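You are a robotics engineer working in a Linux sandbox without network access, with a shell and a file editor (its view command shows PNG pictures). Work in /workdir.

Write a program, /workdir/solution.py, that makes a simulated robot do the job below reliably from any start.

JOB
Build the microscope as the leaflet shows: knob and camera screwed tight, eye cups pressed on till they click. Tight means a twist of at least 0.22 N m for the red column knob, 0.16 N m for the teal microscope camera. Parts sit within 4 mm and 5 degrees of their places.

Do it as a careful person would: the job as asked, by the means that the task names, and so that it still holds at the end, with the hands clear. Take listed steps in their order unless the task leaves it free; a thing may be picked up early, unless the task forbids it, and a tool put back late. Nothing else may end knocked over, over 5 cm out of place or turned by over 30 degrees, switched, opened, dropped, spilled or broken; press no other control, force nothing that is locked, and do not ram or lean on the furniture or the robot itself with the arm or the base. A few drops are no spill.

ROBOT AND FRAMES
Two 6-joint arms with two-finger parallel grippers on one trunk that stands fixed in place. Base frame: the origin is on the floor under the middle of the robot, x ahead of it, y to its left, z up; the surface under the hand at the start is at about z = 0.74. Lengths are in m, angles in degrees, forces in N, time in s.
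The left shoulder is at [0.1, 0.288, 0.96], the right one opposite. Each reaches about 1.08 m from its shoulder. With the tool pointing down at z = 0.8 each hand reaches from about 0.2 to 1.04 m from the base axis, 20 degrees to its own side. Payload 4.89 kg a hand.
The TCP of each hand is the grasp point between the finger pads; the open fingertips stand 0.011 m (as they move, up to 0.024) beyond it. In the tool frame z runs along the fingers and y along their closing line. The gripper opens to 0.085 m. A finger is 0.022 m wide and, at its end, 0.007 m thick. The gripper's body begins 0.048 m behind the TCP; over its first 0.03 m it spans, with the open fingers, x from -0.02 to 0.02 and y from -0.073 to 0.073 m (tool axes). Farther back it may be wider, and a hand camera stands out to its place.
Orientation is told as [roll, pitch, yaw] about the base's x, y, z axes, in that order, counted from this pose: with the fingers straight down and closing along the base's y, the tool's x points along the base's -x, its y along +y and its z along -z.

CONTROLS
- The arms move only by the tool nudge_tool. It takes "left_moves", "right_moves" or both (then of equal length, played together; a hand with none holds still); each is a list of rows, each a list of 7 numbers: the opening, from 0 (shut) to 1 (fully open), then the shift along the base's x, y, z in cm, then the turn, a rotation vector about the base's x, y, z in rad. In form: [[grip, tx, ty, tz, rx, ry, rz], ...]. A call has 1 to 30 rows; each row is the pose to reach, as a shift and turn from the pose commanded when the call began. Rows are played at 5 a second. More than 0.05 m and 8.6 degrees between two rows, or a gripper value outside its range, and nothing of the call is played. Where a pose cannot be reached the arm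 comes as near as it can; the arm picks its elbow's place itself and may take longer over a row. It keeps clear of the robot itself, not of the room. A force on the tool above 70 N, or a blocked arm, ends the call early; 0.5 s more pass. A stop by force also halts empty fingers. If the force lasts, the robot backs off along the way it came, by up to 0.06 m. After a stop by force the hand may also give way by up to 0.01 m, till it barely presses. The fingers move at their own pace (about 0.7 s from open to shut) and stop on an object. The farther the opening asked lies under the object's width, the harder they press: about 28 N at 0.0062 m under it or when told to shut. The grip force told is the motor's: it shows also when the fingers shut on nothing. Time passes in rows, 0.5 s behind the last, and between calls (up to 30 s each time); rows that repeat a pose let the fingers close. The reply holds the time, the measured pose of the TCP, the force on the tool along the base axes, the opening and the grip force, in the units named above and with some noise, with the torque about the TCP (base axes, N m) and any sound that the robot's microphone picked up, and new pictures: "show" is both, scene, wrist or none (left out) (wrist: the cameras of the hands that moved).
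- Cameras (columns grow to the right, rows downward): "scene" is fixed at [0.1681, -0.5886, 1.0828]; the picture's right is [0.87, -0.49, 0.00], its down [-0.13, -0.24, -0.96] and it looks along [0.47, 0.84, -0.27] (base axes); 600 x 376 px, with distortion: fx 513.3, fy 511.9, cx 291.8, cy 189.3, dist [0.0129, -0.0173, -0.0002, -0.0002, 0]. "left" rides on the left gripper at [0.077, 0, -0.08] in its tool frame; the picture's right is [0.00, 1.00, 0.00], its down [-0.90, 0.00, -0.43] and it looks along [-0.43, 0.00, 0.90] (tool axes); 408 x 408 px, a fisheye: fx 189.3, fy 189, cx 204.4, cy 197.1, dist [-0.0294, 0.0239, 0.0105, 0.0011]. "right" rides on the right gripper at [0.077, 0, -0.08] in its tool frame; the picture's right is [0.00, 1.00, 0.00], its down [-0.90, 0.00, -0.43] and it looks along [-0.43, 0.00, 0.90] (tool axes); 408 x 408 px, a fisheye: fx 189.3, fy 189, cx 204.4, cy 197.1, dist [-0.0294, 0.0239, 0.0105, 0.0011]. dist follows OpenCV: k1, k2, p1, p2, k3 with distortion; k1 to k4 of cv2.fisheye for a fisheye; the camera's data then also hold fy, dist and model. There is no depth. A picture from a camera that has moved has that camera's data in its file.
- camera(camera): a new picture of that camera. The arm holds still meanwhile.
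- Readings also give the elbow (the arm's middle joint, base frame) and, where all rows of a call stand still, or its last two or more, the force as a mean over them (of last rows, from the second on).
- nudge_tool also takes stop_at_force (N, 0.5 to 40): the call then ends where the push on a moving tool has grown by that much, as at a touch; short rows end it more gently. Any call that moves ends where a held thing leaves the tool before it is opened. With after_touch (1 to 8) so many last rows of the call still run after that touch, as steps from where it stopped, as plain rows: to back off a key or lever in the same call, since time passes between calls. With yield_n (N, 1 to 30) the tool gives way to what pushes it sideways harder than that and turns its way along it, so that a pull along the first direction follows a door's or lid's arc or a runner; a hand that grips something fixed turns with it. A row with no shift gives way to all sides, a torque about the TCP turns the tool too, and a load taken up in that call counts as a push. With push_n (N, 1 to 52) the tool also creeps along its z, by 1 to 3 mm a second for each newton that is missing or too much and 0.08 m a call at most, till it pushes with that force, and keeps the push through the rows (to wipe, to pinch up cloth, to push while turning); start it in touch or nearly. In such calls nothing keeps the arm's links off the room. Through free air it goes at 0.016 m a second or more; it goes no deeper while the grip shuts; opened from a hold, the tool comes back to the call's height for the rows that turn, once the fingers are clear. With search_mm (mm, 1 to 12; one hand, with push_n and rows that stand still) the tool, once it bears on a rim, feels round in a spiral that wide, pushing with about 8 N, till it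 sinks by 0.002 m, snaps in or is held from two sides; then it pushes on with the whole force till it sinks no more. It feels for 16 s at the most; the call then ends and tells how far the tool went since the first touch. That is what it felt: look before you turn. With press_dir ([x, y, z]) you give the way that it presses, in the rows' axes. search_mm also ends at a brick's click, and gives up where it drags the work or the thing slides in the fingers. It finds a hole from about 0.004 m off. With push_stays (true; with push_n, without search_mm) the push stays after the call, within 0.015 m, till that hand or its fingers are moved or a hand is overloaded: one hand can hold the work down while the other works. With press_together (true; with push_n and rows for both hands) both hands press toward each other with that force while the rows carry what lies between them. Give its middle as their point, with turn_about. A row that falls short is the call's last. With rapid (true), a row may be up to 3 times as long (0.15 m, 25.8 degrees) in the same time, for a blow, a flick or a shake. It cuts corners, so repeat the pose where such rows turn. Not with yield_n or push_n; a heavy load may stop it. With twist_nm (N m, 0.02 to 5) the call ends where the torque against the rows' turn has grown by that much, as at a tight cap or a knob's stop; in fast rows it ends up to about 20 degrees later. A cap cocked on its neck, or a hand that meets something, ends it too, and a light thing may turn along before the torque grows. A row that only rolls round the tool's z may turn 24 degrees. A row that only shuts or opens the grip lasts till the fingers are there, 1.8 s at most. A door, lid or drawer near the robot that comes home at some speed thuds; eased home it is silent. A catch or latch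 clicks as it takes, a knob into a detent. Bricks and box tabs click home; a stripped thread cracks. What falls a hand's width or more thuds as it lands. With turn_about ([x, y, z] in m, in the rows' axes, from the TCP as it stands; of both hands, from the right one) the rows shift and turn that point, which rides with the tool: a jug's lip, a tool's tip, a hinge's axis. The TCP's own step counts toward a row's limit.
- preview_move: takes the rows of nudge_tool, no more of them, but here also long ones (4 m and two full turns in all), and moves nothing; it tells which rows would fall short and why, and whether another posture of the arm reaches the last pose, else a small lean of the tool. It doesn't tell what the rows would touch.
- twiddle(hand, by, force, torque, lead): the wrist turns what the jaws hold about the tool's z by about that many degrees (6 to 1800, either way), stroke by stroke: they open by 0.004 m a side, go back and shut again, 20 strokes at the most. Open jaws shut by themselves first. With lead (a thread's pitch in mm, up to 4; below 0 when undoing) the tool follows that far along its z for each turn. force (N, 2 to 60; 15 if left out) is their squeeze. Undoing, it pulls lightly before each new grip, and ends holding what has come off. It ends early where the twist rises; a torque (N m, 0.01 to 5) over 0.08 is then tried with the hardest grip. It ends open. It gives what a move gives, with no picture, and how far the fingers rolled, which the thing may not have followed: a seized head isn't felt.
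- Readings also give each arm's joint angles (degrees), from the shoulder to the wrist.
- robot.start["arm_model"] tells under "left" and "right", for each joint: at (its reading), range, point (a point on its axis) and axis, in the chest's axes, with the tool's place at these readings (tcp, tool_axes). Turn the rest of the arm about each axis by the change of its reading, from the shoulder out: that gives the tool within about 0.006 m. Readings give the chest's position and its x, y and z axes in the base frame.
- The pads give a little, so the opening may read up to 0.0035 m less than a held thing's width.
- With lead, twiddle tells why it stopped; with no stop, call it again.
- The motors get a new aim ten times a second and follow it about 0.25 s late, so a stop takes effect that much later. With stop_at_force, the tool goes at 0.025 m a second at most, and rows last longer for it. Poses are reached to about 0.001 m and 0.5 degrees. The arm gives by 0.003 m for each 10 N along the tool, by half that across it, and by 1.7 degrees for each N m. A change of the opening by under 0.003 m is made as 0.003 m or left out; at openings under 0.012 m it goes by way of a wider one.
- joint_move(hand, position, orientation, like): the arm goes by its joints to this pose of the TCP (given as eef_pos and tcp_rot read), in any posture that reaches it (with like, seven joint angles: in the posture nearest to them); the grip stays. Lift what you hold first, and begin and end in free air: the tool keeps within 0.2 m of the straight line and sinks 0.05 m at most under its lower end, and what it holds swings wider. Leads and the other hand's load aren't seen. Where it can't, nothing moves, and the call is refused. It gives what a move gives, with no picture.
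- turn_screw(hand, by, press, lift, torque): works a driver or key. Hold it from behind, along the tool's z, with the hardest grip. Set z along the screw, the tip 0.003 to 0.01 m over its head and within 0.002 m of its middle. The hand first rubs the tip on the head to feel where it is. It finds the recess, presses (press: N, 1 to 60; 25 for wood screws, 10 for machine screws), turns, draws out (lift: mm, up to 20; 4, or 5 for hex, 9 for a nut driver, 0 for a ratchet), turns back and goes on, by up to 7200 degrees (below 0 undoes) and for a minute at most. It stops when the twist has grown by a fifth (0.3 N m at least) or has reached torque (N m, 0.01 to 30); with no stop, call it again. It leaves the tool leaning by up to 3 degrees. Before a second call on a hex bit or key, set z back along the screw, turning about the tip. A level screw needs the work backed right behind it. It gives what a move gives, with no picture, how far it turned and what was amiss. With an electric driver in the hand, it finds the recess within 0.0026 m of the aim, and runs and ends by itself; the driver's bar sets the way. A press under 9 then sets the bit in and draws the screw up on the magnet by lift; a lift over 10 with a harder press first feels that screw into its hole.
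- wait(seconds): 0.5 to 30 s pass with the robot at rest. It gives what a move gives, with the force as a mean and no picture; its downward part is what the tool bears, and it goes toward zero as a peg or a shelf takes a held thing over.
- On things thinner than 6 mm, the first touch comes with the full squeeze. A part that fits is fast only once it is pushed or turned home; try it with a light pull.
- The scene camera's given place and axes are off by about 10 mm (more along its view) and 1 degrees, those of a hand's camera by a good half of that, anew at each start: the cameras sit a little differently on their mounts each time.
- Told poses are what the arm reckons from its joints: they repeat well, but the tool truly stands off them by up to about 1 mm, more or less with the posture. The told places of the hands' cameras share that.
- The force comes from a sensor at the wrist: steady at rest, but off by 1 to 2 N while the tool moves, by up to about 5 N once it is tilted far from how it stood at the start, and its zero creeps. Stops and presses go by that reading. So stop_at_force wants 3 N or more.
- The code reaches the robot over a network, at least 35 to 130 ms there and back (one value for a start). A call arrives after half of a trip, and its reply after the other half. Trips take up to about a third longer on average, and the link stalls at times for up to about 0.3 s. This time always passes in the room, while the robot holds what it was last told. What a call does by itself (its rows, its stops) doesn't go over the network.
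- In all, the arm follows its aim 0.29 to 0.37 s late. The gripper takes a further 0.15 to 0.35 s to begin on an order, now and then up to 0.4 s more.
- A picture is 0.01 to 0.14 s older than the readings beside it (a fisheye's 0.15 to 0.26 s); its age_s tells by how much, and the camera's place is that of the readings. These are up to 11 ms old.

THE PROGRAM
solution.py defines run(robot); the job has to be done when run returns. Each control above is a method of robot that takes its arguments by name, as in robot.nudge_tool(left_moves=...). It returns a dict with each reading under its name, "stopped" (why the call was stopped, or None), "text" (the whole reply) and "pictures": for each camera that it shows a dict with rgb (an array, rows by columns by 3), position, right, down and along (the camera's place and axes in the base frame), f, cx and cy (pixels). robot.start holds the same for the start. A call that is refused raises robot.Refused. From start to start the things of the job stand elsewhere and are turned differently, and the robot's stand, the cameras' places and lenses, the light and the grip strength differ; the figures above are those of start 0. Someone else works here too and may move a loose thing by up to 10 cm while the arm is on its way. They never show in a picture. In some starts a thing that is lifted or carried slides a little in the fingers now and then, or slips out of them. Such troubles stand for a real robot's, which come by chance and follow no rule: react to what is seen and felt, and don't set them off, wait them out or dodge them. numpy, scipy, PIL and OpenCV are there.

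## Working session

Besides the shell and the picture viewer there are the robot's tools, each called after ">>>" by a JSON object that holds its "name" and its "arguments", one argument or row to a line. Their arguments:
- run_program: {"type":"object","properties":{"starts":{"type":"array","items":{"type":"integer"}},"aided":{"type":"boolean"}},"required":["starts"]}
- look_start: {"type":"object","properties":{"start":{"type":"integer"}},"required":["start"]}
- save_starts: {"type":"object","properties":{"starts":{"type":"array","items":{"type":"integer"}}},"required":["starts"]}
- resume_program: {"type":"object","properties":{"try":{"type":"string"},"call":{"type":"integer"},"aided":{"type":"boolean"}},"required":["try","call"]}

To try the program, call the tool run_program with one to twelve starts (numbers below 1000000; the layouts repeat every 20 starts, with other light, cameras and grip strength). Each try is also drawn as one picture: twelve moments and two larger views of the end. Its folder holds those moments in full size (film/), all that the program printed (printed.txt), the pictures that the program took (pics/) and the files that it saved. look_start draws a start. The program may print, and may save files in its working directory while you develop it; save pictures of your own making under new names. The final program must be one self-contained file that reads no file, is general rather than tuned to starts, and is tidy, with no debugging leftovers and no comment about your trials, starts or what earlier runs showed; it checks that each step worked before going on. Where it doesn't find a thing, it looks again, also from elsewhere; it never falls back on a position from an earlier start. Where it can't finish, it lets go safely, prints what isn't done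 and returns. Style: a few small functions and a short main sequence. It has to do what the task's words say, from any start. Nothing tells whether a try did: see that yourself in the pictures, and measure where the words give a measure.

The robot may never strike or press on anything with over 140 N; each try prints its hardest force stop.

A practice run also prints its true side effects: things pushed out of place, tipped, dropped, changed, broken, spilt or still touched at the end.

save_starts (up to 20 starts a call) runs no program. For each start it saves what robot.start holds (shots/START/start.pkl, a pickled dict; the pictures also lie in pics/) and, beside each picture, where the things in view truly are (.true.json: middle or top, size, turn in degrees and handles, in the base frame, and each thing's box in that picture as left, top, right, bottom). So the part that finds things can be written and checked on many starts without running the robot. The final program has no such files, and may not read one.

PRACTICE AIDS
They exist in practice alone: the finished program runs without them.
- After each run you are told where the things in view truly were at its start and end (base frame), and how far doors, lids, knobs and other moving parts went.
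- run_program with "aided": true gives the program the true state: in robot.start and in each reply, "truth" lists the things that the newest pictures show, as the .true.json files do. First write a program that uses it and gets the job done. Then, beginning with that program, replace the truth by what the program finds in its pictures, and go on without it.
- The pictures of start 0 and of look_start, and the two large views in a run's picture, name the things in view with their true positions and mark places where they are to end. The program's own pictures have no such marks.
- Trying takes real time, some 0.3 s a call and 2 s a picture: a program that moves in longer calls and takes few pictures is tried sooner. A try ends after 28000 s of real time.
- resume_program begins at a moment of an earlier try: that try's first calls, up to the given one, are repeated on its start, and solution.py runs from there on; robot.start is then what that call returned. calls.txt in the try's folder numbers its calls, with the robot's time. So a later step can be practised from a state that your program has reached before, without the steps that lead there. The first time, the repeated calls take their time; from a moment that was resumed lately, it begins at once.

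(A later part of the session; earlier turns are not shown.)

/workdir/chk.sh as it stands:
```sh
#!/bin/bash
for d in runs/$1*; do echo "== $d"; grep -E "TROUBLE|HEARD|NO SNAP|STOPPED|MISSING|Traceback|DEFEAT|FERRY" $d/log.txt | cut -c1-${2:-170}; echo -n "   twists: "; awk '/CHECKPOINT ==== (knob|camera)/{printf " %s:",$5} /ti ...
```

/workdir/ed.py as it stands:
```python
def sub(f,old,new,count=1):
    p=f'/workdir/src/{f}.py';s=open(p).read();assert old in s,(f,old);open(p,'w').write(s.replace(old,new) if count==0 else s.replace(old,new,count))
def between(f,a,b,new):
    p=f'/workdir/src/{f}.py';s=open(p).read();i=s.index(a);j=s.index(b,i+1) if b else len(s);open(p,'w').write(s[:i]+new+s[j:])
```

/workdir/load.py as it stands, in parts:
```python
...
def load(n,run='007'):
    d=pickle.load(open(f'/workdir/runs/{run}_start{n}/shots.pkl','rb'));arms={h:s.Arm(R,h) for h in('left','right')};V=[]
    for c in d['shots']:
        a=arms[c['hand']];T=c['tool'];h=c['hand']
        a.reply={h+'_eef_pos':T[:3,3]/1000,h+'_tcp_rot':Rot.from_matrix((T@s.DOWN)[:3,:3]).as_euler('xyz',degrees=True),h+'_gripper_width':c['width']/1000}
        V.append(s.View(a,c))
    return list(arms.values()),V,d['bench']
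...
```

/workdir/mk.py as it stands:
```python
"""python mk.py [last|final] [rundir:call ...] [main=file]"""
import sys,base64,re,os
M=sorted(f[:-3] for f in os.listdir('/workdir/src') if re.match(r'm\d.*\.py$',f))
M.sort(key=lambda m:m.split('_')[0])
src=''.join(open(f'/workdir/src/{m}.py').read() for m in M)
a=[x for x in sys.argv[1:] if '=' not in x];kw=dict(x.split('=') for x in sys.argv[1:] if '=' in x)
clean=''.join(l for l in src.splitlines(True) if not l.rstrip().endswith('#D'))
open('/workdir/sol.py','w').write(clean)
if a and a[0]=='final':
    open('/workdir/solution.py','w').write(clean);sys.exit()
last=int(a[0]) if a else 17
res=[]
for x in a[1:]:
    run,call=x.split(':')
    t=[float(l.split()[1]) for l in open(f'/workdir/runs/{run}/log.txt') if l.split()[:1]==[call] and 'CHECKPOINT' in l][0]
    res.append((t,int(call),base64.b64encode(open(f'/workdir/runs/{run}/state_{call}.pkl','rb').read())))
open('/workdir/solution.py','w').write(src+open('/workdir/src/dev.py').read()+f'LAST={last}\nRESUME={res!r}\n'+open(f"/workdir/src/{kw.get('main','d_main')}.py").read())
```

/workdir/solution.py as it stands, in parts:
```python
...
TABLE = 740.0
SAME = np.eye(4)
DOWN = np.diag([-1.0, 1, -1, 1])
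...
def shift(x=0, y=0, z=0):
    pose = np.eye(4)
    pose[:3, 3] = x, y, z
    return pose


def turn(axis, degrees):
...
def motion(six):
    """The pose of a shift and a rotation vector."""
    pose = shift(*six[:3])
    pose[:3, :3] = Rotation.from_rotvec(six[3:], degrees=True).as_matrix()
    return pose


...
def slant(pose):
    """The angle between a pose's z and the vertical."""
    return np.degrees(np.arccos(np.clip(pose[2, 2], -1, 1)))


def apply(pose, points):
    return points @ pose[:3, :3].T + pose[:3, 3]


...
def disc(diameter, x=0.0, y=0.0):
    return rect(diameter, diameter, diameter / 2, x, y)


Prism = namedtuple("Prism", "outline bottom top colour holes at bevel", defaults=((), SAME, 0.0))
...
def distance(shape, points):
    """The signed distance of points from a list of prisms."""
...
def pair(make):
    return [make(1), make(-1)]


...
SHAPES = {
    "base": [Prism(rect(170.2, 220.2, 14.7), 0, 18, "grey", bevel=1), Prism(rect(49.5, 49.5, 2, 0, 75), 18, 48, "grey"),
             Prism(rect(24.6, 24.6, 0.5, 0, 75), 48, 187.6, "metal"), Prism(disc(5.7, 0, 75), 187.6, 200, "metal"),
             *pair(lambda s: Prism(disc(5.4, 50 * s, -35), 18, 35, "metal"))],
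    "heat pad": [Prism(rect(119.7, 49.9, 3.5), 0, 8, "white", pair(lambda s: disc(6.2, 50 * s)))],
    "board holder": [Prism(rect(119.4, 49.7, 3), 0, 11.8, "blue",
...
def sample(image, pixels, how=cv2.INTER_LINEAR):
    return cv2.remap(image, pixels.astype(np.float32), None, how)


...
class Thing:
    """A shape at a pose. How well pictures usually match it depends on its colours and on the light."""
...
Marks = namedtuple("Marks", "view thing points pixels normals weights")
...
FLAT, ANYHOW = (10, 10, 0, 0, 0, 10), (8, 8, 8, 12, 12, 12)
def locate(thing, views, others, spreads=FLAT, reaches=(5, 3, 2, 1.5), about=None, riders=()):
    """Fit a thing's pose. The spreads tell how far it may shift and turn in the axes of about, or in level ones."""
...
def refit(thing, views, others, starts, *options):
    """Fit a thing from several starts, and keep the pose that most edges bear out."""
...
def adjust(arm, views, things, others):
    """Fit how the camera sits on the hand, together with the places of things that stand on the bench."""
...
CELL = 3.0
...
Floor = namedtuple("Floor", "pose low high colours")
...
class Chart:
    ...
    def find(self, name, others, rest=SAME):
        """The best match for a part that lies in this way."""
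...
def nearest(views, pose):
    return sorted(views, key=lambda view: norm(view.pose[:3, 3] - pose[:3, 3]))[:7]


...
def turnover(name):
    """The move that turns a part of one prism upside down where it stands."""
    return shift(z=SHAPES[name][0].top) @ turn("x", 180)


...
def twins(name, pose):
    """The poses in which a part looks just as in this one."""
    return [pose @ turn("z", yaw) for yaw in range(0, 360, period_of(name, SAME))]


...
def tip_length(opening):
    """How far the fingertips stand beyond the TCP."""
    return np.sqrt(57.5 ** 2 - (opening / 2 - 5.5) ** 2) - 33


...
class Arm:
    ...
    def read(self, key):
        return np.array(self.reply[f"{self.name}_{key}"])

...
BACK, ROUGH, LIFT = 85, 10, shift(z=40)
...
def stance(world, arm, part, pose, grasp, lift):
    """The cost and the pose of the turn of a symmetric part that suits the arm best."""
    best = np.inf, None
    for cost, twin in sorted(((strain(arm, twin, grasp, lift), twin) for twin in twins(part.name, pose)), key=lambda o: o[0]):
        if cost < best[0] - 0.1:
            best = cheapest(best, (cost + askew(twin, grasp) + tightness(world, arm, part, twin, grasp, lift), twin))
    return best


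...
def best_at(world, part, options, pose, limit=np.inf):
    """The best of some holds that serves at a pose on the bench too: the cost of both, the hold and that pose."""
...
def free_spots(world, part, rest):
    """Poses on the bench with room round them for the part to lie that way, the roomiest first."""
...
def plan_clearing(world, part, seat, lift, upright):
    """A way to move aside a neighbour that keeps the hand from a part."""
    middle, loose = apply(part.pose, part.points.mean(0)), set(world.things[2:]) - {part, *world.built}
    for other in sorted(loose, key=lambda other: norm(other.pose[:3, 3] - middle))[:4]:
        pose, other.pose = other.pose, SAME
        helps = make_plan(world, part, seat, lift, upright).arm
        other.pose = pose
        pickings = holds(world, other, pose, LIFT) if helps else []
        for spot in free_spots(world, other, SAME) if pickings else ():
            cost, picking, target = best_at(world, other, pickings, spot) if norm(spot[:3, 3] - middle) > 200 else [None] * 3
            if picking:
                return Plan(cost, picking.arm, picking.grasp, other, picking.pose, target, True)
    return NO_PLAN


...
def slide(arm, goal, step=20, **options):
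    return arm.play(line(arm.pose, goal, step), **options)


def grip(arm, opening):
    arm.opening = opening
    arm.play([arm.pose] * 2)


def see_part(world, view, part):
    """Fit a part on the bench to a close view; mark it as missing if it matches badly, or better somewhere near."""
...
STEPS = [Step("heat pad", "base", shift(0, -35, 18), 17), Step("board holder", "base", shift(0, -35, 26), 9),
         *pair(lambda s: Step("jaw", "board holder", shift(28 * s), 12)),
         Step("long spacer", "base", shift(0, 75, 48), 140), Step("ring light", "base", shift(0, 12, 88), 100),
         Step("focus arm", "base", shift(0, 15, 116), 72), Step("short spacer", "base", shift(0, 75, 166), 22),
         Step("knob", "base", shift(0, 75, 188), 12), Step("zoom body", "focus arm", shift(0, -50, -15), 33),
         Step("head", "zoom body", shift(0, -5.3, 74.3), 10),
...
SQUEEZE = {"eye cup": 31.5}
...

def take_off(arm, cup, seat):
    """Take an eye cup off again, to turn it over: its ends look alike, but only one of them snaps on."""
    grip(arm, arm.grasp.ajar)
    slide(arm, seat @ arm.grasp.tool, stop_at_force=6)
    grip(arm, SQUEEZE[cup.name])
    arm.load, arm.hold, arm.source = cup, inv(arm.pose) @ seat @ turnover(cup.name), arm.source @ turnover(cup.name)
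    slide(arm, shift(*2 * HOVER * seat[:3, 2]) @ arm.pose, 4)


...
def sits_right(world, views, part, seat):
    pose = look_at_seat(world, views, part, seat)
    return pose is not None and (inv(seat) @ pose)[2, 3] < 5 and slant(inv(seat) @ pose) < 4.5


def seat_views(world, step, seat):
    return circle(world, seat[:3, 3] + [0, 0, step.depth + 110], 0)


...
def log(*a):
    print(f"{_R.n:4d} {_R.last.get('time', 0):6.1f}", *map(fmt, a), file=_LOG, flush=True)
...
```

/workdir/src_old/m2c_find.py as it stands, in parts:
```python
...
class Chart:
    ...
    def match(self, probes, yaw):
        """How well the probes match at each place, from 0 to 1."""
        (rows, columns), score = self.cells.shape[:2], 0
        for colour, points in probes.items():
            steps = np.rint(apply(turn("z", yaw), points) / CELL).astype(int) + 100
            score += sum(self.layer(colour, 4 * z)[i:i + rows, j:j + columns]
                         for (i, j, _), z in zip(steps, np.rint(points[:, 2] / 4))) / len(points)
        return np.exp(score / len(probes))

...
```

```bash
cd /workdir; ./chk.sh 036 150
```

```text
== runs/036_start421
 328  763.8 STOPPED stopped in row 2 (left hand): the held thing left the tool; the commanded pose is now the measured one 32.00
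 358  824.0 TROUBLE something is not as it was
   twists:  knob:sssssssss 0.27(h0.13) p20 p20 camera: camera:sss 0.05(h-4.49)ss 0.01(h-6.79) sock 0.46 -154.24]
== runs/036_start423
 187  453.0 TROUBLE the hand did not get hold of the knob
   twists:  knob: knob:sssssssss 0.29(h0.23) p20 p20 camera:ssssss 0.01(h-3.17) sock 0.26 -145.92]
== runs/036_start424
  42  122.4 TROUBLE the hand did not get hold of the heat pad
 146  361.5 TROUBLE dropped
 179  463.9 TROUBLE dropped
 395  964.4 plan 3.10 left camera [2.94 0.00 47.48 0.00 10.00 0.00] 37.80 FERRY 0.00 0.00
   twists:  knob:sssssssss 0.17(h0.55) p20 p20 camera: camera:ssssss 0.03(h1.05) sock 0.45 -12.33]
== runs/036_start428
 172  440.6 plan 4.48 left knob [-5.94 0.00 28.73 0.00 -20.00 0.00] 33.60 FERRY 0.00 0.00
 174  447.1 MISSING eyepiece 0.16
 174  447.1 TROUBLE something is not as it was
 183  468.1 plan 4.50 left knob [-5.94 0.00 28.73 0.00 -20.00 0.00] 33.60 FERRY 0.00 0.00
   twists:  knob: knob: knob:ssssssssss 0.23(h1.44) p20 p20 camera:ssssss 0.03(h-3.39) sock 0.58 164.39]
== runs/036_start430
 314  759.9 STOPPED stopped in row 2 (left hand): the held thing left the tool; the commanded pose is now the measured one 32.00
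   twists:  knob:sssssssss 0.18(h-0.18) p20 p20 camera:sss 0.05(h-6.27)s 0.03(h-9.66)ss 0.02(h-4.87) sock 0.43 -99.24]
== runs/036_start431
   twists:  knob:sssssssss 0.26(h0.54) p20 p20 camera:sssss 0.04(h-3.47) sock 0.41 -22.29]
== runs/036_start434
  93  240.2 TROUBLE the hand did not get hold of the jaw
 148  375.5 plan 2.75 left focus arm [0.00 56.00 48.08 -0.00 -0.00 -90.00] 44 FERRY 0.00 0.00
 371  889.8 plan 3.41 left camera [-2.94 0.00 47.48 0.00 -10.00 0.00] 37.80 FERRY 0.00 0.00
   twists:  knob:sssssssss 0.10(h0.83) p20 p20 camera: camera:ssss 0.02(h-6.08)ss 0.02(h-4.68) sock 0.46 -54.95]
== runs/036_start435
  42  130.6 TROUBLE the hand did not get hold of the heat pad
  59  174.9 STOPPED stopped in row 6 (left hand): the held thing left the tool; the commanded pose is now the measured one 30.70
  59  174.9 TROUBLE the heat pad slipped out of the hand
 100  274.6 TROUBLE the heat pad does not sit right
 416  985.2 plan 4.05 left camera [-5.79 0.00 48.30 0.00 -20.00 0.00] 37.80 FERRY 0.00 0.00
   twists:  knob:sssssssss 0.28(h1.02) p20 p20 camera: camera:ssssss 0.03(h-5.12) sock 0.52 -149.76]
== runs/036_start437
  67  189.3 TROUBLE the hand did not get hold of the jaw
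 250  610.2 plan 6.01 right head [0.00 24.42 28.52 -7.85 -7.85 -89.75] 56 FERRY 0.00 0.00
   twists:  knob:sssssssss 0.30(h1.13) p20 p20 camera:ssssss 0.02(h-1.27) sock 0.40 166.19]
== runs/036_start438
  41  123.7 TROUBLE the hand did not get hold of the heat pad
 340  878.9 HEARD heard: thud [32.74 126.85 362.17 -4.87 -15.49 -4.27]
 340  878.9 TROUBLE the eye cup is not on its eyepiece
 378  973.8 TROUBLE the eye cup did not click
 410 1067.0 TROUBLE the eye cup did not click
 417 1079.7 plan 116.26 left eye cup [-13.30 -0.00 -12.64 163.14 -0.00 -76.07] 33.80 FERRY 180.00 90.00
 456 1227.1 TROUBLE the eye cup did not click
 482 1310.1 plan 216.16 right eye cup [-5.94 -0.00 -14.91 177.27 -0.00 -31.26] 33.80 FERRY 180.00 180.00
 497 1374.9 plan 113.63 left eye cup [-11.16 -0.00 -14.16 169.14 -0.00 -61.56] 33.80 FERRY 180.00 90.00
 546 1515.0 plan 3.11 left camera [2.94 0.00 47.48 0.00 10.00 0.00] 37.80 FERRY 0.00 0.00
   twists:  knob:sssssssss 0.22(h0.34) p20 p20 p25 p20 p25 p20 p25 p20 p20 camera: camera:sssss 0.01(h-1.65) sock 0.26 -132.73]
```

```bash
cd /workdir && sed -n '/==== eye cup/,/==== adapter/p' runs/036_start438/log.txt | grep -v -E "rival|before grasp|stack|has load|host" | cut -c1-190 | head -120
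```

```text
 323  838.2 CHECKPOINT ==== eye cup
 323  838.2 plan 2.01 left eye cup [5.94 0.00 29.71 0.00 20.00 0.00] 33.80  0.00 29.62
 328  853.0 gripped None 31.90 [1.70] [1.20 -1.00 0.80 0.10 0.16 0.05] [-0.09 -0.28 -0.69 0.14 0.14 -0.20]
 331  860.9 hold 0.56 89.25 [-0.43 0.55] loose 0.54 85.53 [0.34 0.46 -0.20 0.00 -0.88 -0.02] 33.60 
 334  866.8 lower -5 at [0.03 -0.81 3.30 0.01 0.01 0.35] [0.00 0.10 -1.40 -0.05 -0.10 0.01] stopped in row 9 (left hand): 
 339  877.0 press 20 [0.44 0.32 -11.01] [-7.10 -1.00 5.70 0.07 0.07 0.12]
 340  878.9 SOUND heard: thud
 340  878.9 HEARD heard: thud [32.74 126.85 362.17 -4.87 -15.49 -4.27]
 340  878.9 TROUBLE the eye cup is not on its eyepiece
 340  878.9 CHECKPOINT ==== eye cup
 349  898.2 on seat 4 0.26 [0.59 -0.30 -1.19 -0.04 0.35 -0.00]
 355  914.1 again eye cup 0.43 [0.33 0.17 0.09 0.04] [396.37 353.75 758.00] 0.00 [-6.35 -13.84 -232.79 31.84 16.78 -119.67]
 355  914.1 plan 2.14 left eye cup [5.94 0.00 29.71 0.00 20.00 0.00] 33.80  0.00 29.62
 360  933.3 gripped None 31.90 [1.60] [0.50 -0.60 0.10 0.09 0.07 -0.02] [-0.17 -0.19 0.21 -0.15 0.28 -0.33]
 363  941.1 hold 0.47 67.16 [-0.48 -0.10] loose 0.46 65.95 [0.52 -0.13 -0.17 -0.00 -1.51 0.00] 31.90 
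 366  947.2 lower -5 at [0.28 -0.45 1.92 0.03 0.02 -0.19] [0.20 0.50 -1.20 -0.06 0.01 0.03] stopped in row 10 (left hand):
 371  956.9 press 20 [1.58 -0.45 -3.26] [-0.70 0.20 1.90 0.00 0.00 0.03]
 373  961.4 press 25 [1.76 0.37 -3.10] [-3.40 0.20 3.40 0.05 0.04 0.08]
 378  973.8 TROUBLE the eye cup did not click
 378  973.8 CHECKPOINT ==== eye cup
 380  980.0 hold 0.68 113.16 [-1.55 0.50] loose 0.60 102.26 [1.53 0.41 0.18 0.01 -5.16 -0.03] 33.10 
 382  984.9 lowered [0.15 0.30 -2.12 0.12 -0.14 0.11] [0.80 -0.30 -1.30 0.01 0.12 0.00]
 385  988.4 set down 0.68 False [-0.29 -0.68 0.00 -0.00 0.00 0.00]
 385  988.4 plan 5.06 right eye cup [-5.94 0.00 29.71 0.00 -20.00 0.00] 33.80  0.00 29.62
 392 1027.9 gripped None 31.70 [1.10] [-0.50 -0.20 0.10 0.01 -0.08 0.00] [0.23 -0.46 -0.09 0.47 -0.09 0.43]
 395 1034.1 hold 0.36 48.52 [-0.33 0.31] loose 0.34 43.74 [-0.37 0.26 -0.43 0.00 0.70 0.00] 31.70 
 398 1041.0 lower -5 at [-0.71 -0.00 0.15 -0.01 0.33 0.11] [-0.30 -0.50 0.50 0.00 -0.03 0.04] stopped in row 12 (right hand)
 403 1051.1 press 20 [0.44 -1.12 -1.61] [-3.00 -2.20 2.90 0.03 -0.03 0.03]
 405 1055.8 press 25 [-0.04 -0.36 -2.33] [-12.10 -3.30 17.00 -0.09 0.11 -0.02]
 410 1067.0 TROUBLE the eye cup did not click
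 410 1067.0 CHECKPOINT ==== eye cup
 412 1071.5 hold 0.31 46.77 [0.25 -0.07] loose 0.43 59.80 [-2.10 0.01 -0.64 -0.00 6.04 -0.00] 33.10 
 414 1076.2 lowered [0.74 0.31 -0.77 -0.18 -0.46 -0.37] [-0.30 -0.60 -0.40 0.08 -0.07 0.00]
 417 1079.7 set down 0.60 False [1.70 1.72 0.00 0.00 -0.00 0.00]
 417 1079.7 plan 116.26 left eye cup [-13.30 -0.00 -12.64 163.14 -0.00 -76.07] 33.80 FERRY 180.00 90.00
 424 1129.6 gripped None 31.90 [1.80] [0.20 1.40 -2.70 -0.19 -0.35 -0.16] [0.23 0.01 -0.66 -0.19 0.10 0.37]
 427 1136.5 hold 0.62 81.71 [-1.25 -0.07] loose 0.75 98.91 [0.07 -0.07 -0.37 0.00 -1.69 0.00] 31.90 
 429 1141.2 lowered [-0.55 -0.25 -0.85 -0.06 0.25 0.01] [-0.20 -0.40 -0.90 -0.13 0.05 0.03]
 432 1144.9 set down 0.67 False [-2.19 1.64 0.00 0.00 -0.00 1.65]
 432 1144.9 CHECKPOINT ==== eye cup
 432 1144.9 plan 6.69 left eye cup [13.30 0.00 27.44 0.00 50.00 0.00] 33.80  90.00 29.62
 437 1186.2 gripped None 30.70 [2.20] [1.20 1.20 -2.00 -0.06 -0.04 -0.01] [-0.17 0.09 -0.19 0.20 -0.39 0.06]
 441 1195.8 hold 0.54 78.30 [-0.65 -1.32] loose 0.52 78.86 [-2.97 -0.64 2.21 -0.01 1.11 0.01] 30.70 
 444 1202.1 lower -5 at [0.19 -0.26 -0.35 -0.20 0.16 -0.08] [0.50 -0.30 -1.60 -0.19 -0.08 0.04] stopped in row 12 (left hand):
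 449 1211.4 press 20 [0.03 0.09 -2.20] [-2.00 0.70 2.10 -0.27 -0.14 0.06]
 451 1215.6 press 25 [0.90 -0.03 -2.27] [-3.40 -1.20 1.00 -0.28 -0.04 0.01]
 456 1227.1 TROUBLE the eye cup did not click
 456 1227.1 CHECKPOINT ==== eye cup
 459 1235.2 hold 0.65 113.29 [0.05 0.30] loose 0.73 129.98 [-2.25 0.13 1.79 0.00 0.77 -0.00] 34.10 
 461 1239.8 lowered [0.18 0.60 -0.34 -0.03 -0.11 0.11] [1.00 0.90 -2.50 -0.03 -0.12 -0.02]
 464 1243.3 set down 0.76 False [0.15 0.50 0.00 0.00 0.00 -0.60]
 464 1243.3 plan 7.25 left eye cup [-13.30 0.00 27.44 0.00 -50.00 0.00] 33.80  90.00 29.62
 469 1284.3 gripped None 31.90 [1.50] [-0.10 -0.50 -1.50 -0.13 0.03 0.01] [0.40 -0.15 -0.79 -0.14 0.25 0.00]
 472 1292.7 hold 0.88 120.00 [0.07 0.14] loose 0.84 122.00 [-0.27 0.10 0.03 0.01 0.99 0.01] 33.10 
 475 1298.8 lower -5 at [-0.34 -0.11 0.42 0.07 -0.21 0.12] [1.70 0.70 -2.20 0.20 -0.06 0.15] stopped in row 11 (left hand):
 480 1308.0 SOUND heard: snap
 480 1308.0 press 20 [-0.40 -0.53 -2.02] [1.70 0.00 0.60 0.21 -0.05 0.21]
 482 1310.1 on seat 1 0.53 [0.03 0.36 -1.15 -0.22 0.45 0.00]
 482 1310.1 released 0.42 [-0.29 0.35 -0.10 0.00 -0.02 -0.00]
 482 1310.1 CHECKPOINT ==== eye cup
 482 1310.1 plan 216.16 right eye cup [-5.94 -0.00 -14.91 177.27 -0.00 -31.26] 33.80 FERRY 180.00 180.00
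 489 1360.5 gripped None 32.40 [1.30] [-1.00 -0.30 -0.20 0.03 -0.16 0.00] [-0.57 0.14 -0.39 -0.05 0.09 -0.11]
 492 1366.3 hold 0.50 73.59 [-0.43 0.33] loose 0.47 69.30 [0.25 0.49 -0.28 0.00 -1.14 0.01] 32.40 
 494 1371.4 lowered [0.56 0.57 -4.11 0.19 -0.35 0.30] [-0.60 -0.40 1.40 0.06 -0.13 0.01]
 497 1374.9 set down 0.78 False [-0.01 -0.16 0.00 0.00 -0.00 0.01]
 497 1374.9 CHECKPOINT ==== eye cup
 497 1374.9 plan 113.63 left eye cup [-11.16 -0.00 -14.16 169.14 -0.00 -61.56] 33.80 FERRY 180.00 90.00
 503 1407.3 gripped None 31.90 [1.60] [0.00 1.20 -1.80 -0.21 -0.18 -0.07] [-0.75 0.06 -0.14 -0.34 0.21 -0.42]
 506 1414.4 hold 0.64 84.70 [-0.27 -0.27] loose 0.67 87.41 [-0.55 -0.15 -0.24 -0.01 1.13 -0.01] 31.90 
 508 1419.4 lowered [0.13 -0.86 -3.73 0.30 -0.03 0.15] [2.30 0.70 -0.70 0.03 0.24 0.30]
 511 1422.8 set down 0.63 False [4.89 -1.42 0.00 0.00 -0.00 -1.09]
 511 1422.8 CHECKPOINT ==== eye cup
 511 1422.8 plan 7.65 right eye cup [-13.30 0.00 27.44 0.00 -50.00 0.00] 33.80  90.00 30.00
 517 1445.5 gripped None 31.70 [1.30] [-2.10 -1.80 -2.00 -0.03 -0.30 0.22] [-0.36 0.37 -0.43 0.10 0.00 -0.11]
 520 1453.1 hold 0.91 129.00 [-0.07 0.23] loose 0.91 137.00 [-0.23 0.18 0.05 -0.01 0.94 -0.00] 32.90 
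 523 1460.1 lower -5 at [-0.07 -0.18 0.10 -0.36 -0.25 0.08] [-0.90 0.50 1.70 -0.30 0.01 -0.12] stopped in row 14 (right hand)
 528 1470.2 SOUND heard: snap
 528 1470.2 press 20 [0.62 -0.75 -2.55] [-11.30 2.00 17.80 -0.13 0.10 0.01]
 530 1472.1 on seat 1 0.66 [0.09 -0.52 -0.68 0.03 0.48 -0.00]
 530 1472.1 released 0.62 [-0.07 -0.56 -0.06 0.02 0.03 -0.00]
 530 1472.1 CHECKPOINT ==== adapter
```

```bash
cd /workdir && for d in runs/031* runs/036*; do [ -f $d/log.txt ] && awk -v d=$d '/gripped/{w=$5} / hold /{h=$4" "$(NF)} /lower -5/{printf "\n%s w%s hold %s  %s %s %s", d, w,h,$6,$7,$8} /SOUND/{printf " %s",$5} / press /{printf " | p%s %s %s %s",$4,$5,$6,$7}' $d/log.txt; done; echo
```

```text
runs/031_start400 w32.10 hold 0.47 32.10  [0.20 -0.44 -1.42 snap | p20 [1.40 -0.04 -3.05]
runs/031_start400 w31.60 hold 0.38 31.60  [-0.13 0.70 -3.00 snap | p20 [0.86 0.87 -3.55]
runs/031_start402 w31.90 hold 0.62 31.90  [0.35 -0.31 -3.34 snap | p20 [0.91 -0.81 -2.25]
runs/031_start402 w31.90 hold 0.57 32.80  [-0.19 -0.17 -3.95 snap | p20 [1.11 0.00 -1.52] thud
runs/031_start404 w32.00 hold 0.66 33.70  [0.37 0.01 -2.40 snap | p20 [0.65 -0.53 -1.53]
runs/031_start404 w32.00 hold 0.55 33.70  [-0.39 -0.37 -3.79 snap | p20 [1.23 0.19 -2.46]
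runs/031_start405 w31.90 hold 0.70 33.10  [0.05 -0.94 -1.26 snap | p20 [0.92 0.20 -1.05]
runs/031_start405 w31.90 hold 0.62 32.70  [0.05 -0.31 -4.23 snap | p20 [0.68 -0.08 -1.13]
runs/031_start406 w32.00 hold 0.56 32.00  [0.86 0.00 -3.33 snap | p20 [0.64 0.40 -4.11]
runs/031_start406 w32.00 hold 0.37 32.00  [0.38 -0.10 -2.89 snap | p20 [0.96 0.62 -4.52]
runs/031_start407 w31.60 hold 0.53 33.10  [0.03 0.16 -2.33 snap | p20 [0.90 -0.41 -1.93]
runs/031_start407 w32.40 hold 0.38 32.80  [0.08 0.00 -3.51 snap | p20 [1.36 0.30 -1.44] thud thud thud
runs/031_start416 w32.00 hold 0.67 33.30  [-0.67 -0.11 -5.12 snap | p20 [0.58 0.20 -2.45]
runs/031_start416 w32.00 hold 0.58 33.30  [-0.29 -0.14 -0.21 snap | p20 [0.84 0.54 -2.68] thud
runs/031_start419 w32.00 hold 0.61 33.50  [0.28 0.40 0.37 snap | p20 [0.92 -0.31 -1.54]
runs/031_start419 w32.00 hold 0.61 32.80  [0.05 0.55 -3.33 snap | p20 [0.36 0.32 -0.35]
runs/036_start421 w31.50 hold 0.46 31.50  [0.49 0.08 -0.49 snap | p20 [1.04 1.07 -1.26]
runs/036_start421 w32.50 hold 0.62 33.30  [0.13 0.25 -3.26 snap | p20 [0.75 0.46 -1.24]
runs/036_start423 w31.80 hold 0.64 33.30  [-0.32 -0.15 -3.47 snap | p20 [1.00 -0.58 -1.14]
runs/036_start423 w32.50 hold 0.56 33.30  [0.38 -0.56 -4.70 snap | p20 [0.60 0.50 -0.32]
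runs/036_start424 w32.00 hold 0.72 33.50  [0.07 0.18 0.37 snap | p20 [1.22 0.47 -1.93]
runs/036_start424 w32.00 hold 0.59 33.50  [-0.61 -0.41 0.67 snap | p20 [1.09 -0.09 -1.66]
runs/036_start428 w32.00 hold 0.42 32.00  [0.41 0.60 -4.30 snap | p20 [1.47 -0.63 -2.50]
runs/036_start428 w32.00 hold 0.46 32.00  [0.06 -0.34 -3.61 snap | p20 [0.92 0.30 -1.32]
runs/036_start430 w32.00 hold 0.59 33.20  [-0.29 -0.10 -3.90 snap | p20 [1.24 -0.50 -2.28]
runs/036_start430 w32.00 hold 0.50 33.60  [1.05 0.31 1.78 snap | p20 [1.22 0.17 -2.32]
runs/036_start431 w32.50 hold 0.55 33.20  [-0.01 -0.39 -4.46 snap | p20 [1.69 -0.22 -1.78]
runs/036_start431 w32.00 hold 0.48 32.00  [0.42 -0.37 -2.95 snap | p20 [0.96 0.35 -1.34]
runs/036_start434 w32.40 hold 0.77 33.60  [0.44 -0.34 -2.92 snap | p20 [0.47 -0.69 -2.08]
runs/036_start434 w32.40 hold 0.42 32.90  [0.36 -0.42 -4.63 snap | p20 [0.71 0.32 -1.93]
runs/036_start435 w31.90 hold 0.67 33.60  [0.53 0.05 -3.17 snap | p20 [0.72 -0.52 -3.10]
runs/036_start435 w31.70 hold 0.66 32.90  [0.20 0.30 -4.21 snap | p20 [0.93 0.57 -2.62]
runs/036_start437 w31.90 hold 0.59 33.30  [-0.18 -0.16 -2.11 snap | p20 [0.81 -0.62 -2.59]
runs/036_start437 w30.50 hold 0.51 30.50  [-0.01 0.01 -1.00 snap | p20 [0.74 0.59 -2.56]
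runs/036_start438 w31.90 hold 0.56 33.60  [0.03 -0.81 3.30 | p20 [0.44 0.32 -11.01] thud
runs/036_start438 w31.90 hold 0.47 31.90  [0.28 -0.45 1.92 | p20 [1.58 -0.45 -3.26] | p25 [1.76 0.37 -3.10]
runs/036_start438 w31.70 hold 0.36 31.70  [-0.71 -0.00 0.15 | p20 [0.44 -1.12 -1.61] | p25 [-0.04 -0.36 -2.33]
runs/036_start438 w30.70 hold 0.54 30.70  [0.19 -0.26 -0.35 | p20 [0.03 0.09 -2.20] | p25 [0.90 -0.03 -2.27]
runs/036_start438 w31.90 hold 0.88 33.10  [-0.34 -0.11 0.42 snap | p20 [-0.40 -0.53 -2.02]
runs/036_start438 w31.70 hold 0.91 32.90  [-0.07 -0.18 0.10 snap | p20 [0.62 -0.75 -2.55]
```

```bash
cd /workdir && export OMP_NUM_THREADS=1 && python - <<'E'
import pickle,glob,numpy as np
from sol import slant
np.set_printoptions(precision=2,suppress=True,linewidth=200)
for f in sorted(glob.glob('runs/036_start438/state_*.pkl'),key=lambda f:int(f.split('_')[-1][:-4])):
    n=int(f.split('_')[-1][:-4])
    if 300<n<540:
        s=pickle.load(open(f,'rb'))
        print(n,[(p[:3,3].round(),p[:3,2].round(1)) for k,p in s['things'] if k=='eye cup'])
E
for d in runs/*[12345]18; do echo $d; grep -E " press |snap" $d/log.txt | cut -c1-100|head -6; done
```

```text
305 [(array([781.,  34., 740.]), array([0., 0., 1.])), (array([550., -20., 740.]), array([0., 0., 1.]))]
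323 [(array([781.,  34., 740.]), array([0., 0., 1.])), (array([550., -20., 740.]), array([0., 0., 1.]))]
340 [(array([781.,  34., 740.]), array([0., 0., 1.])), (array([403., 368., 991.]), array([-0.5,  0. ,  0.9]))]
378 [(array([403., 368., 990.]), array([-0.5,  0. ,  0.9])), (array([396., 354., 758.]), array([-0.,  0.,  1.]))]
410 [(array([779.,  34., 755.]), array([ 0., -0., -1.])), (array([404., 368., 988.]), array([-0.5,  0. ,  0.9]))]
432 [(array([717.,  67., 757.]), array([-0.7, -0.7,  0. ])), (array([398., 357., 773.]), array([ 0., -0., -1.]))]
456 [(array([404., 369., 987.]), array([-0.5,  0. ,  0.9])), (array([398., 357., 773.]), array([ 0., -0., -1.]))]
482 [(array([404., 369., 987.]), array([-0.5,  0. ,  0.9])), (array([398., 357., 773.]), array([ 0., -0., -1.]))]
497 [(array([404., 369., 987.]), array([-0.5,  0. ,  0.9])), (array([564.,  60., 755.]), array([ 0., -0., -1.]))]
511 [(array([404., 369., 987.]), array([-0.5,  0. ,  0.9])), (array([569.,  51., 757.]), array([0., 1., 0.]))]
530 [(array([404., 369., 987.]), array([-0.5, -0. ,  0.9])), (array([405., 433., 988.]), array([-0.5,  0. ,  0.9]))]
runs/004_start118
runs/005_start118
runs/006_start118
runs/021_start218
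 356  877.3 press 20 [0.24 -0.32 -2.07] [-4.80 -0.30 7.10 0.18 0.08 0.03]
 376  919.6 press 20 [1.78 -0.72 -1.92] [-1.40 -0.50 4.00 0.17 0.07 0.06]
runs/022_start318
runs/027_start318
 477 1227.8 SOUND heard: snap
 477 1227.8 press 20 [0.62 -0.05 -3.48] [-2.00 -1.00 3.90 0.23 0.02 0.10]
 522 1328.2 SOUND heard: snap
 522 1328.2 press 20 [1.31 -0.64 -3.24] [-4.20 0.20 5.90 0.21 -0.12 0.14]grep: runs/004_start118/log.txt: No such file or directory
grep: runs/005_start118/log.txt: No such file or directory
grep: runs/006_start118/log.txt: No such file or directory
```

```bash
cd /workdir && python - <<'E'
from ed import *
sub('m6_task','''def take_off(arm, cup, seat):
    """Take an eye cup off again, to turn it over: its ends look alike, but only one of them snaps on."""
    grip(arm, arm.grasp.ajar)
    slide(arm, seat @ arm.grasp.tool, stop_at_force=6)
    grip(arm, SQUEEZE[cup.name])
    arm.load, arm.hold, arm.source = cup, inv(arm.pose) @ seat @ turnover(cup.name), arm.source @ turnover(cup.name)
''','''def take_off(world, arm, cup, seat):
    """Take an eye cup off again. Its ends look alike but only one snaps on, so one that is in doubt gets turned over."""
    grip(arm, arm.grasp.ajar)
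    slide(arm, seat @ arm.grasp.tool, stop_at_force=6)
    grip(arm, SQUEEZE[cup.name])
    over = turnover(cup.name) if cup in world.confirmed else SAME
    world.confirmed.add(cup)
    arm.load, arm.hold, arm.source = cup, inv(arm.pose) @ seat @ over, arm.source @ over
''')
sub('m6_task','take_off(arm, cup, seat)\n        raise','take_off(world, arm, cup, seat)\n        raise')
E
python mk.py final && wc solution.py && awk '{l=length($0); if(l>120)c++; if(l>m)m=l} END{print c,m}' solution.py && python - <<'E'
import ast,re,collections
src=open('/workdir/solution.py').read();t=ast.parse(src)
names=collections.Counter()
for n in ast.walk(t):
    if isinstance(n,ast.Name) and isinstance(n.ctx,ast.Load):names[n.id]+=1
    if isinstance(n,ast.Attribute) and isinstance(n.ctx,ast.Load):names[n.attr]+=1
defs=[]
for n in ast.walk(t):
    if isinstance(n,(ast.FunctionDef,ast.ClassDef)):defs.append(n.name)
    if isinstance(n,(ast.Import,ast.ImportFrom)):defs+=[a.asname or a.name for a in n.names]
for n in t.body:
    if isinstance(n,ast.Assign):defs+=[x.id for x in ast.walk(n.targets[0]) if isinstance(x,ast.Name)]
print('unused',[d for d in defs if not names[d]])
for f in ast.walk(t):
    if isinstance(f,ast.FunctionDef):
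        st={n.id for n in ast.walk(f) if isinstance(n,ast.Name) and isinstance(n.ctx,ast.Store)}|{a.arg for a in f.args.args}
        ld={n.id for n in ast.walk(f) if isinstance(n,ast.Name) and isinstance(n.ctx,ast.Load)}
        u=st-ld-{'_','self'}
        if u:print(f.name,u)
import builtins
glob=set(defs)|set(dir(builtins))
allst={n.id for n in ast.walk(t) if isinstance(n,ast.Name) and isinstance(n.ctx,ast.Store)}|{a.arg for a in ast.walk(t) if isinstance(a,ast.arg)}|{h.name for h in ast.walk(t) if isinstance(h,ast.ExceptHandler)}
print('undefined',{n.id for n in ast.walk(t) if isinstance(n,ast.Name)}-glob-allst)
print(sorted(((f.end_lineno-f.lineno,f.name) for f in ast.walk(t) if isinstance(f,ast.FunctionDef)),reverse=True)[:12], len([1 for f in ast.walk(t) if isinstance(f,ast.FunctionDef)]))
E
awk 'length($0)>120{print NR": "length($0)}' solution.py | tr '\n' ' '
```

```text
 1675 10880 83782 solution.py
27 131
unused ['run', '__init__', '__init__', '__init__', '__init__', '__init__']
survey {'match'}
set_down {'match'}
square_up {'match'}
fit_load {'match'}
undefined set()
[(25, 'probes_of'), (21, 'fit_load'), (21, 'edges'), (21, 'calibrate'), (20, 'survey'), (20, 'fit'), (19, 'find_again'), (17, 'press'), (16, 'screw'), (16, 'hidden'), (16, 'grasps'), (16, 'aim')] 155
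129: 121 321: 121 352: 124 448: 124 488: 121 489: 123 503: 128 517: 124 524: 128 569: 124 570: 131 623: 123 647: 124 672: 123 968: 123 1083: 124 1086: 121 1120: 126 1169: 123 1182: 124 1221: 125 1236: 125 1331: 125 1483: 121 1496: 125 1555: 125 1674: 122 
```

```bash
cd /workdir && awk 'length($0)>120{print NR": "$0}' solution.py; grep -n "match = " src/m4_world.py src/m6_task.py
```

```text
129:     return pair(lambda s: Prism(disc(diameter), inner, outer, "black", at=shift(0, y, z) @ turn("y", 90 * s), bevel=0.5))
321:     profile = sum(sample(image, lines + k * (normals @ [[0, 1], [-1, 0]])[:, None], cv2.INTER_CUBIC) for k in (-1, 0, 1))
352:     return Marks(view, thing, points[seen], pixels + normals * offsets[:, None], normals, ((strengths - 3) / 12).clip(0, 1))
448:     """How well each pixel matches each colour and the ground, from 0 to 255; a last channel marks the pixels that count."""
488:     tops = [prism for prism in thing.shape if min(prism.outline[2:4]) > 21.9 and prism.top > 1 and slant(thing.pose) < 3]
489:     return [Floor(thing.pose @ shift(*top.outline[:2], top.top), -np.add(top.outline[2:4], 5), np.add(top.outline[2:4], 5),
503:         low, high = (middle - half).clip(floor.low - 45, floor.high - 50), (middle + half).clip(floor.low + 50, floor.high + 45)
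517:             self.layers[z] = {name: np.pad(np.uint8(80 * np.log(1 + 20 * chance)), 100) for name, chance in chances.items()}
524:             steps, total = np.rint(apply(turn("z", yaw), points) / CELL).astype(int) + 100, np.zeros((rows, columns), np.uint16)
569:         tips = [pivot @ motion(rng.normal([0, 0, rise, 0, 0, 0], [3, 3, 4] + [angle] * 3)) @ inv(pivot) for pivot in pivots]
570:         match = refit(thing, nearest(views, find.pose), others, [tip @ thing.pose for tip in [SAME, *tips]], ANYHOW, (4, 2.5, 1.5))
623:     """Points on a lying part's upper faces by colour, points in it, and points round it through which the ground shows."""
647:     return {colour: rng.permutation(np.vstack(found))[:90 if colour == "ground" else 45] for colour, found in faces.items()}
672:     return np.append(start, radius) + np.arange(count)[:, None] / max(1, count - 1) * np.append(np.subtract(end, start), 0)
968:     """The best match for a thing round a place, however it lies or leans, as a share of the usual; and the thing there."""
1083:         found += [grasp._replace(cost=ROUGH + 1, tool=turnover(name) @ grasp.tool) for grasp in found if grasp.cost < ROUGH]
1086:     return [grasp for grasp, hand in zip(found, hands) if (distance(SHAPES[name], hand[:, :3]) - hand[:, 3]).min() > 1.5]
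1120:     for cost, twin in sorted(((strain(arm, twin, grasp, lift), twin) for twin in twins(part.name, pose)), key=lambda o: o[0]):
1169:         cost, picking, target = best_at(world, part, pickings, spot, best.cost - onward) if onward < np.inf else [None] * 3
1182:         if any(best_at(world, part, raisings, shift(*spot[:2, 3], TABLE) @ turn("z", yaw))[1] for yaw in (0, 90, 180, 270)):
1221:             cost, picking, target = best_at(world, other, pickings, spot) if norm(spot[:3, 3] - middle) > 200 else [None] * 3
1236:     for arm, hole, yaw, tilt, a, b in itertools.product(world.arms, holes, range(0, 360, 6), (40, 45, 50), (1, -1), (1, -1)):
1331:     slid, pads = Thing(part.name, gripped), arm.pose @ shift(z=tip_length(arm.width) - 6) @ DOWN @ turn("y", -arm.grasp.tilt)
1483:     """Take an eye cup off again. Its ends look alike but only one snaps on, so one that is in doubt gets turned over."""
1496:     touch = shift(*seat[:3, 3] + 15.8 * axis - start[:3, 3]) @ start @ shift(11 * np.sign(lean.round(1)), 0, -tip_length(26))
1555:     if not sits_right(world, views, part, seat) and not sits_right(world, views + seat_views(world, step, seat), part, seat):
1674:         print(f"Stopped, as {reason}. Not fitted:", ", ".join(step.part for step in STEPS[max(0, len(world.built) - 1):]))
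src/m4_world.py:228:    match = adjust(world.builder, world.views, world.things[2:], world.things[2:])
src/m6_task.py:24:    match = locate(part, [view], others)
src/m6_task.py:41:    match = see_part(world, view, part)
src/m6_task.py:123:    match = see_part(world, view, part)
src/m6_task.py:166:    match = locate(base, [view], world.things, (2, 2, 0, 0, 0, 1), (3, 2, 1.5), riders=world.built)
src/m6_task.py:172:        match = locate(host, [view], world.things, (0.5, 0.5, 0, 0, 0, 0.5), (2, 1.5), host.pose)
src/m6_task.py:236:    match = refit(socket, [view], [], [socket.pose, socket.pose @ turn("z", 90)], (2, 2, 0, 0, 0, 0), (3, 2))
src/m6_task.py:282:    match = refit(trial, views, others, [start, start @ shift(z=6)], (1, 1, 3, 2, 2, 2), (4, 3, 2, 1.5), start)
src/m6_task.py:292:    match = refit(trial, views, set(world.things) - {part}, starts, ANYHOW, (6, 4, 2.5, 1.5))
src/m6_task.py:327:    match = locate(part, views, world.things, (1, 1, 0.3, 0.5, 0.5, 1), (3, 2, 1.5), part.pose)
```

```bash
cd /workdir && cp -r src /tmp/src_036 && python - <<'E'
from ed import *
# unused results
sub('m4_world','''    match = adjust(world.builder, world.views, world.things[2:], world.things[2:])
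    log("adjust", match.share, world.builder.mount)  #D
''','''    adjust(world.builder, world.views, world.things[2:], world.things[2:])
''')
sub('m6_task','''    match = see_part(world, view, part)
    log("set down", match.share, part.missing,''','''    see_part(world, view, part)
    log("set down", part.missing,''')
sub('m6_task','''        match = locate(host, [view], world.things, (0.5, 0.5, 0, 0, 0, 0.5), (2, 1.5), host.pose)
        log("host", match.share, ''','''        locate(host, [view], world.things, (0.5, 0.5, 0, 0, 0, 0.5), (2, 1.5), host.pose)
        log("host", ''')
sub('m6_task','''    match = refit(socket, [view], [], [socket.pose, socket.pose @ turn("z", 90)], (2, 2, 0, 0, 0, 0), (3, 2))
    log("socket", match.share,''','''    refit(socket, [view], [], [socket.pose, socket.pose @ turn("z", 90)], (2, 2, 0, 0, 0, 0), (3, 2))
    log("socket", 0,''')
sub('m6_task','''    match = locate(part, views, world.things, (1, 1, 0.3, 0.5, 0.5, 1), (3, 2, 1.5), part.pose)
    log("released", match.share, ''','''    locate(part, views, world.things, (1, 1, 0.3, 0.5, 0.5, 1), (3, 2, 1.5), part.pose)
    log("released", ''')
# long lines
sub('m1b_parts','''    return pair(lambda s: Prism(disc(diameter), inner, outer, "black", at=shift(0, y, z) @ turn("y", 90 * s), bevel=0.5))''',
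'''    return pair(lambda s: Prism(disc(diameter), inner, outer, "black", (), shift(0, y, z) @ turn("y", 90 * s), 0.5))''')
sub('m2b_fit','''    profile = sum(sample(image, lines + k * (normals @ [[0, 1], [-1, 0]])[:, None], cv2.INTER_CUBIC) for k in (-1, 0, 1))''',
'''    tangents = normals @ [[0, 1], [-1, 0]]
    profile = sum(sample(image, lines + k * tangents[:, None], cv2.INTER_CUBIC) for k in (-1, 0, 1))''')
sub('m2b_fit','''    return Marks(view, thing, points[seen], pixels + normals * offsets[:, None], normals, ((strengths - 3) / 12).clip(0, 1))''',
'''    weights = ((strengths - 3) / 12).clip(0, 1)
    return Marks(view, thing, points[seen], pixels + normals * offsets[:, None], normals, weights)''')
sub('m2c_find','from 0 to 255; a last channel marks the pixels that count."""','from 0 to 255; a last channel marks the open area."""')
sub('m2c_find','''    tops = [prism for prism in thing.shape if min(prism.outline[2:4]) > 21.9 and prism.top > 1 and slant(thing.pose) < 3]
    return [Floor(thing.pose @ shift(*top.outline[:2], top.top), -np.add(top.outline[2:4], 5), np.add(top.outline[2:4], 5),
                  ["mat", top.colour]) for top in tops]''',
'''    tops = [(prism, np.add(prism.outline[2:4], 5)) for prism in thing.shape
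            if min(prism.outline[2:4]) > 21.9 and prism.top > 1 and slant(thing.pose) < 3]
    return [Floor(thing.pose @ shift(*top.outline[:2], top.top), -half, half, ["mat", top.colour])
            for top, half in tops]''')
sub('m2c_find','''        low, high = (middle - half).clip(floor.low - 45, floor.high - 50), (middle + half).clip(floor.low + 50, floor.high + 45)''',
'''        low = (middle - half).clip(floor.low - 45, floor.high - 50)
        high = (middle + half).clip(floor.low + 50, floor.high + 45)''')
sub('m2c_find','''{name: np.pad(np.uint8(80 * np.log(1 + 20 * chance)), 100) for name, chance in chances.items()}''',
'''{name: np.pad(np.uint8(80 * np.log(1 + 20 * p)), 100) for name, p in chances.items()}''')
sub('m2c_find','''            steps, total = np.rint(apply(turn("z", yaw), points) / CELL).astype(int) + 100, np.zeros((rows, columns), np.uint16)''',
'''            steps = np.rint(apply(turn("z", yaw), points) / CELL).astype(int) + 100
            total = np.zeros((rows, columns), np.uint16)''')
sub('m2c_find','''        tips = [pivot @ motion(rng.normal([0, 0, rise, 0, 0, 0], [3, 3, 4] + [angle] * 3)) @ inv(pivot) for pivot in pivots]
        match = refit(thing, nearest(views, find.pose), others, [tip @ thing.pose for tip in [SAME, *tips]], ANYHOW, (4, 2.5, 1.5))''',
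'''        starts = [pivot @ motion(rng.normal([0, 0, rise, 0, 0, 0], [3, 3, 4] + [angle] * 3)) @ inv(pivot) @ thing.pose
                  for pivot in pivots]
        match = refit(thing, nearest(views, find.pose), others, [thing.pose, *starts], ANYHOW, (4, 2.5, 1.5))''')
sub('m2c_find','''"""Points on a lying part's upper faces by colour, points in it, and points round it through which the ground shows."""''',
'''"""Points on a lying part's upper faces by colour, points in it, and points round it where the ground shows."""''')
sub('m2c_find','''    return {colour: rng.permutation(np.vstack(found))[:90 if colour == "ground" else 45] for colour, found in faces.items()}''',
'''    return {colour: rng.permutation(np.vstack(found))[:90 if colour == "ground" else 45]
            for colour, found in faces.items()}''')
sub('m3_arm','''    return np.append(start, radius) + np.arange(count)[:, None] / max(1, count - 1) * np.append(np.subtract(end, start), 0)''',
'''    shares = np.arange(count)[:, None] / max(1, count - 1)
    return np.append(start, radius) + shares * np.append(np.subtract(end, start), 0)''')
sub('m4_world','''"""The best match for a thing round a place, however it lies or leans, as a share of the usual; and the thing there."""''',
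'''"""The best match for a thing round a place, lying or leaning, as a share of the usual; and the thing there."""''')
sub('m5_plan','''        found += [grasp._replace(cost=ROUGH + 1, tool=turnover(name) @ grasp.tool) for grasp in found if grasp.cost < ROUGH]''',
'''        found += [grasp._replace(cost=ROUGH + 1, tool=turnover(name) @ grasp.tool)
                  for grasp in found if grasp.cost < ROUGH]''')
sub('m5_plan','''    return [grasp for grasp, hand in zip(found, hands) if (distance(SHAPES[name], hand[:, :3]) - hand[:, 3]).min() > 1.5]''',
'''    gaps = [(distance(SHAPES[name], hand[:, :3]) - hand[:, 3]).min() for hand in hands]
    return [grasp for grasp, gap in zip(found, gaps) if gap > 1.5]''')
sub('m5_plan','''    best = np.inf, None
    for cost, twin in sorted(((strain(arm, twin, grasp, lift), twin) for twin in twins(part.name, pose)), key=lambda o: o[0]):''',
'''    best, options = (np.inf, None), [(strain(arm, twin, grasp, lift), twin) for twin in twins(part.name, pose)]
    for cost, twin in sorted(options, key=lambda option: option[0]):''')
sub('m5_plan','''        cost, picking, target = best_at(world, part, pickings, spot, best.cost - onward) if onward < np.inf else [None] * 3
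        if picking:''','''        if onward == np.inf:
            continue
        cost, picking, target = best_at(world, part, pickings, spot, best.cost - onward)
        if picking:''')
sub('m5_plan','''        if any(best_at(world, part, raisings, shift(*spot[:2, 3], TABLE) @ turn("z", yaw))[1] for yaw in (0, 90, 180, 270)):''',
'''        stands = [shift(*spot[:2, 3], TABLE) @ turn("z", yaw) for yaw in (0, 90, 180, 270)]
        if any(best_at(world, part, raisings, stand)[1] for stand in stands):''')
sub('m5_plan','''        for spot in free_spots(world, other, SAME) if pickings else ():
            cost, picking, target = best_at(world, other, pickings, spot) if norm(spot[:3, 3] - middle) > 200 else [None] * 3
''','''        spots = [spot for spot in free_spots(world, other, SAME) if norm(spot[:3, 3] - middle) > 200] if pickings else []
        for spot in spots:
            cost, picking, target = best_at(world, other, pickings, spot)
''')
sub('m5_plan','''    for arm, hole, yaw, tilt, a, b in itertools.product(world.arms, holes, range(0, 360, 6), (40, 45, 50), (1, -1), (1, -1)):''',
'''    yaws, tilts, signs = range(0, 360, 6), (40, 45, 50), (1, -1)
    for arm, hole, yaw, tilt, a, b in itertools.product(world.arms, holes, yaws, tilts, signs, signs):''')
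sub('m6_task','''    slid, pads = Thing(part.name, gripped), arm.pose @ shift(z=tip_length(arm.width) - 6) @ DOWN @ turn("y", -arm.grasp.tilt)
    starts = [pads @ shift(z=-z) @ turn("y", sag) @ inv(pads) @ gripped for z, sag in ((0, 0), (5, 0), (0, 6), (0, -6))]
''','''    slid = Thing(part.name, gripped)
    pads = arm.pose @ shift(z=tip_length(arm.width) - 6) @ DOWN @ turn("y", -arm.grasp.tilt)
    starts = [pads @ shift(z=-z) @ turn("y", sag) @ inv(pads) @ gripped for z, sag in ((0, 0), (5, 0), (0, 6), (0, -6))]
''')
sub('m6_task','Its ends look alike but only one snaps on, so one that is in doubt gets turned over."""','Its ends look alike but only one snaps on, so a doubtful one gets turned over."""')
sub('m6_task','''    touch = shift(*seat[:3, 3] + 15.8 * axis - start[:3, 3]) @ start @ shift(11 * np.sign(lean.round(1)), 0, -tip_length(26))
''','''    centred = shift(*seat[:3, 3] + 15.8 * axis - start[:3, 3]) @ start
    touch = centred @ shift(11 * np.sign(lean.round(1)), 0, -tip_length(26))
''')
sub('m6_task','''    if not sits_right(world, views, part, seat) and not sits_right(world, views + seat_views(world, step, seat), part, seat):''',
'''    if not (sits_right(world, views, part, seat)
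            or sits_right(world, views + seat_views(world, step, seat), part, seat)):''')
sub('m7_main','''        print(f"Stopped, as {reason}. Not fitted:", ", ".join(step.part for step in STEPS[max(0, len(world.built) - 1):]))''',
'''        undone = STEPS[max(0, len(world.built) - 1):]
        print(f"Stopped, as {reason}. Not fitted:", ", ".join(step.part for step in undone))''')
E
python mk.py final; awk 'length($0)>120{print NR": "$0}' solution.py; cat t_plan.py | head -40
```

```text
1233:         spots = [spot for spot in free_spots(world, other, SAME) if norm(spot[:3, 3] - middle) > 200] if pickings else []
import st,pickle,time,sys
from sol import *
W=pickle.load(open('worlds.pkl','rb'))
def host_of(w,step):
    hosts=[t for t in w.built if t.name==step.host];return hosts[sum(t.name==step.part for t in w.built)%len(hosts)]
if __name__=='__main__':
  for n in map(int,sys.argv[1:]):
    w=st.restore(W[n]);out=[];t=time.time()
    for step in STEPS:
        k=step.part;T=host_of(w,step).pose@step.seat
        c=[p for p in w.named(k) if p not in w.built]
        if not c:
            p=Thing(k,T);w.things.append(p);w.built.append(p);continue
        o=k[:5];show=0
        for i in range(3):
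            pl=cheapest(*(make_plan(w,p,T,step.depth+HOVER,k in THREADS) for p in c));show|=pl.cost>(6 if 'long' in k else 2.9)
            o+=f' {"F"*pl.ferry}{pl.arm.name[0]}{pl.cost:.1f}/{pl.grasp.tilt}/{pl.grasp.width:.0f}' if pl.arm else ' ####'
            p=pl.part or c[0]
            if not pl.ferry:break
            p.pose=pl.target
        if show:out.append(o)
        p.pose=T;w.built.append(p)
    print(n,' | '.join(out),round(time.time()-t),flush=True)
```

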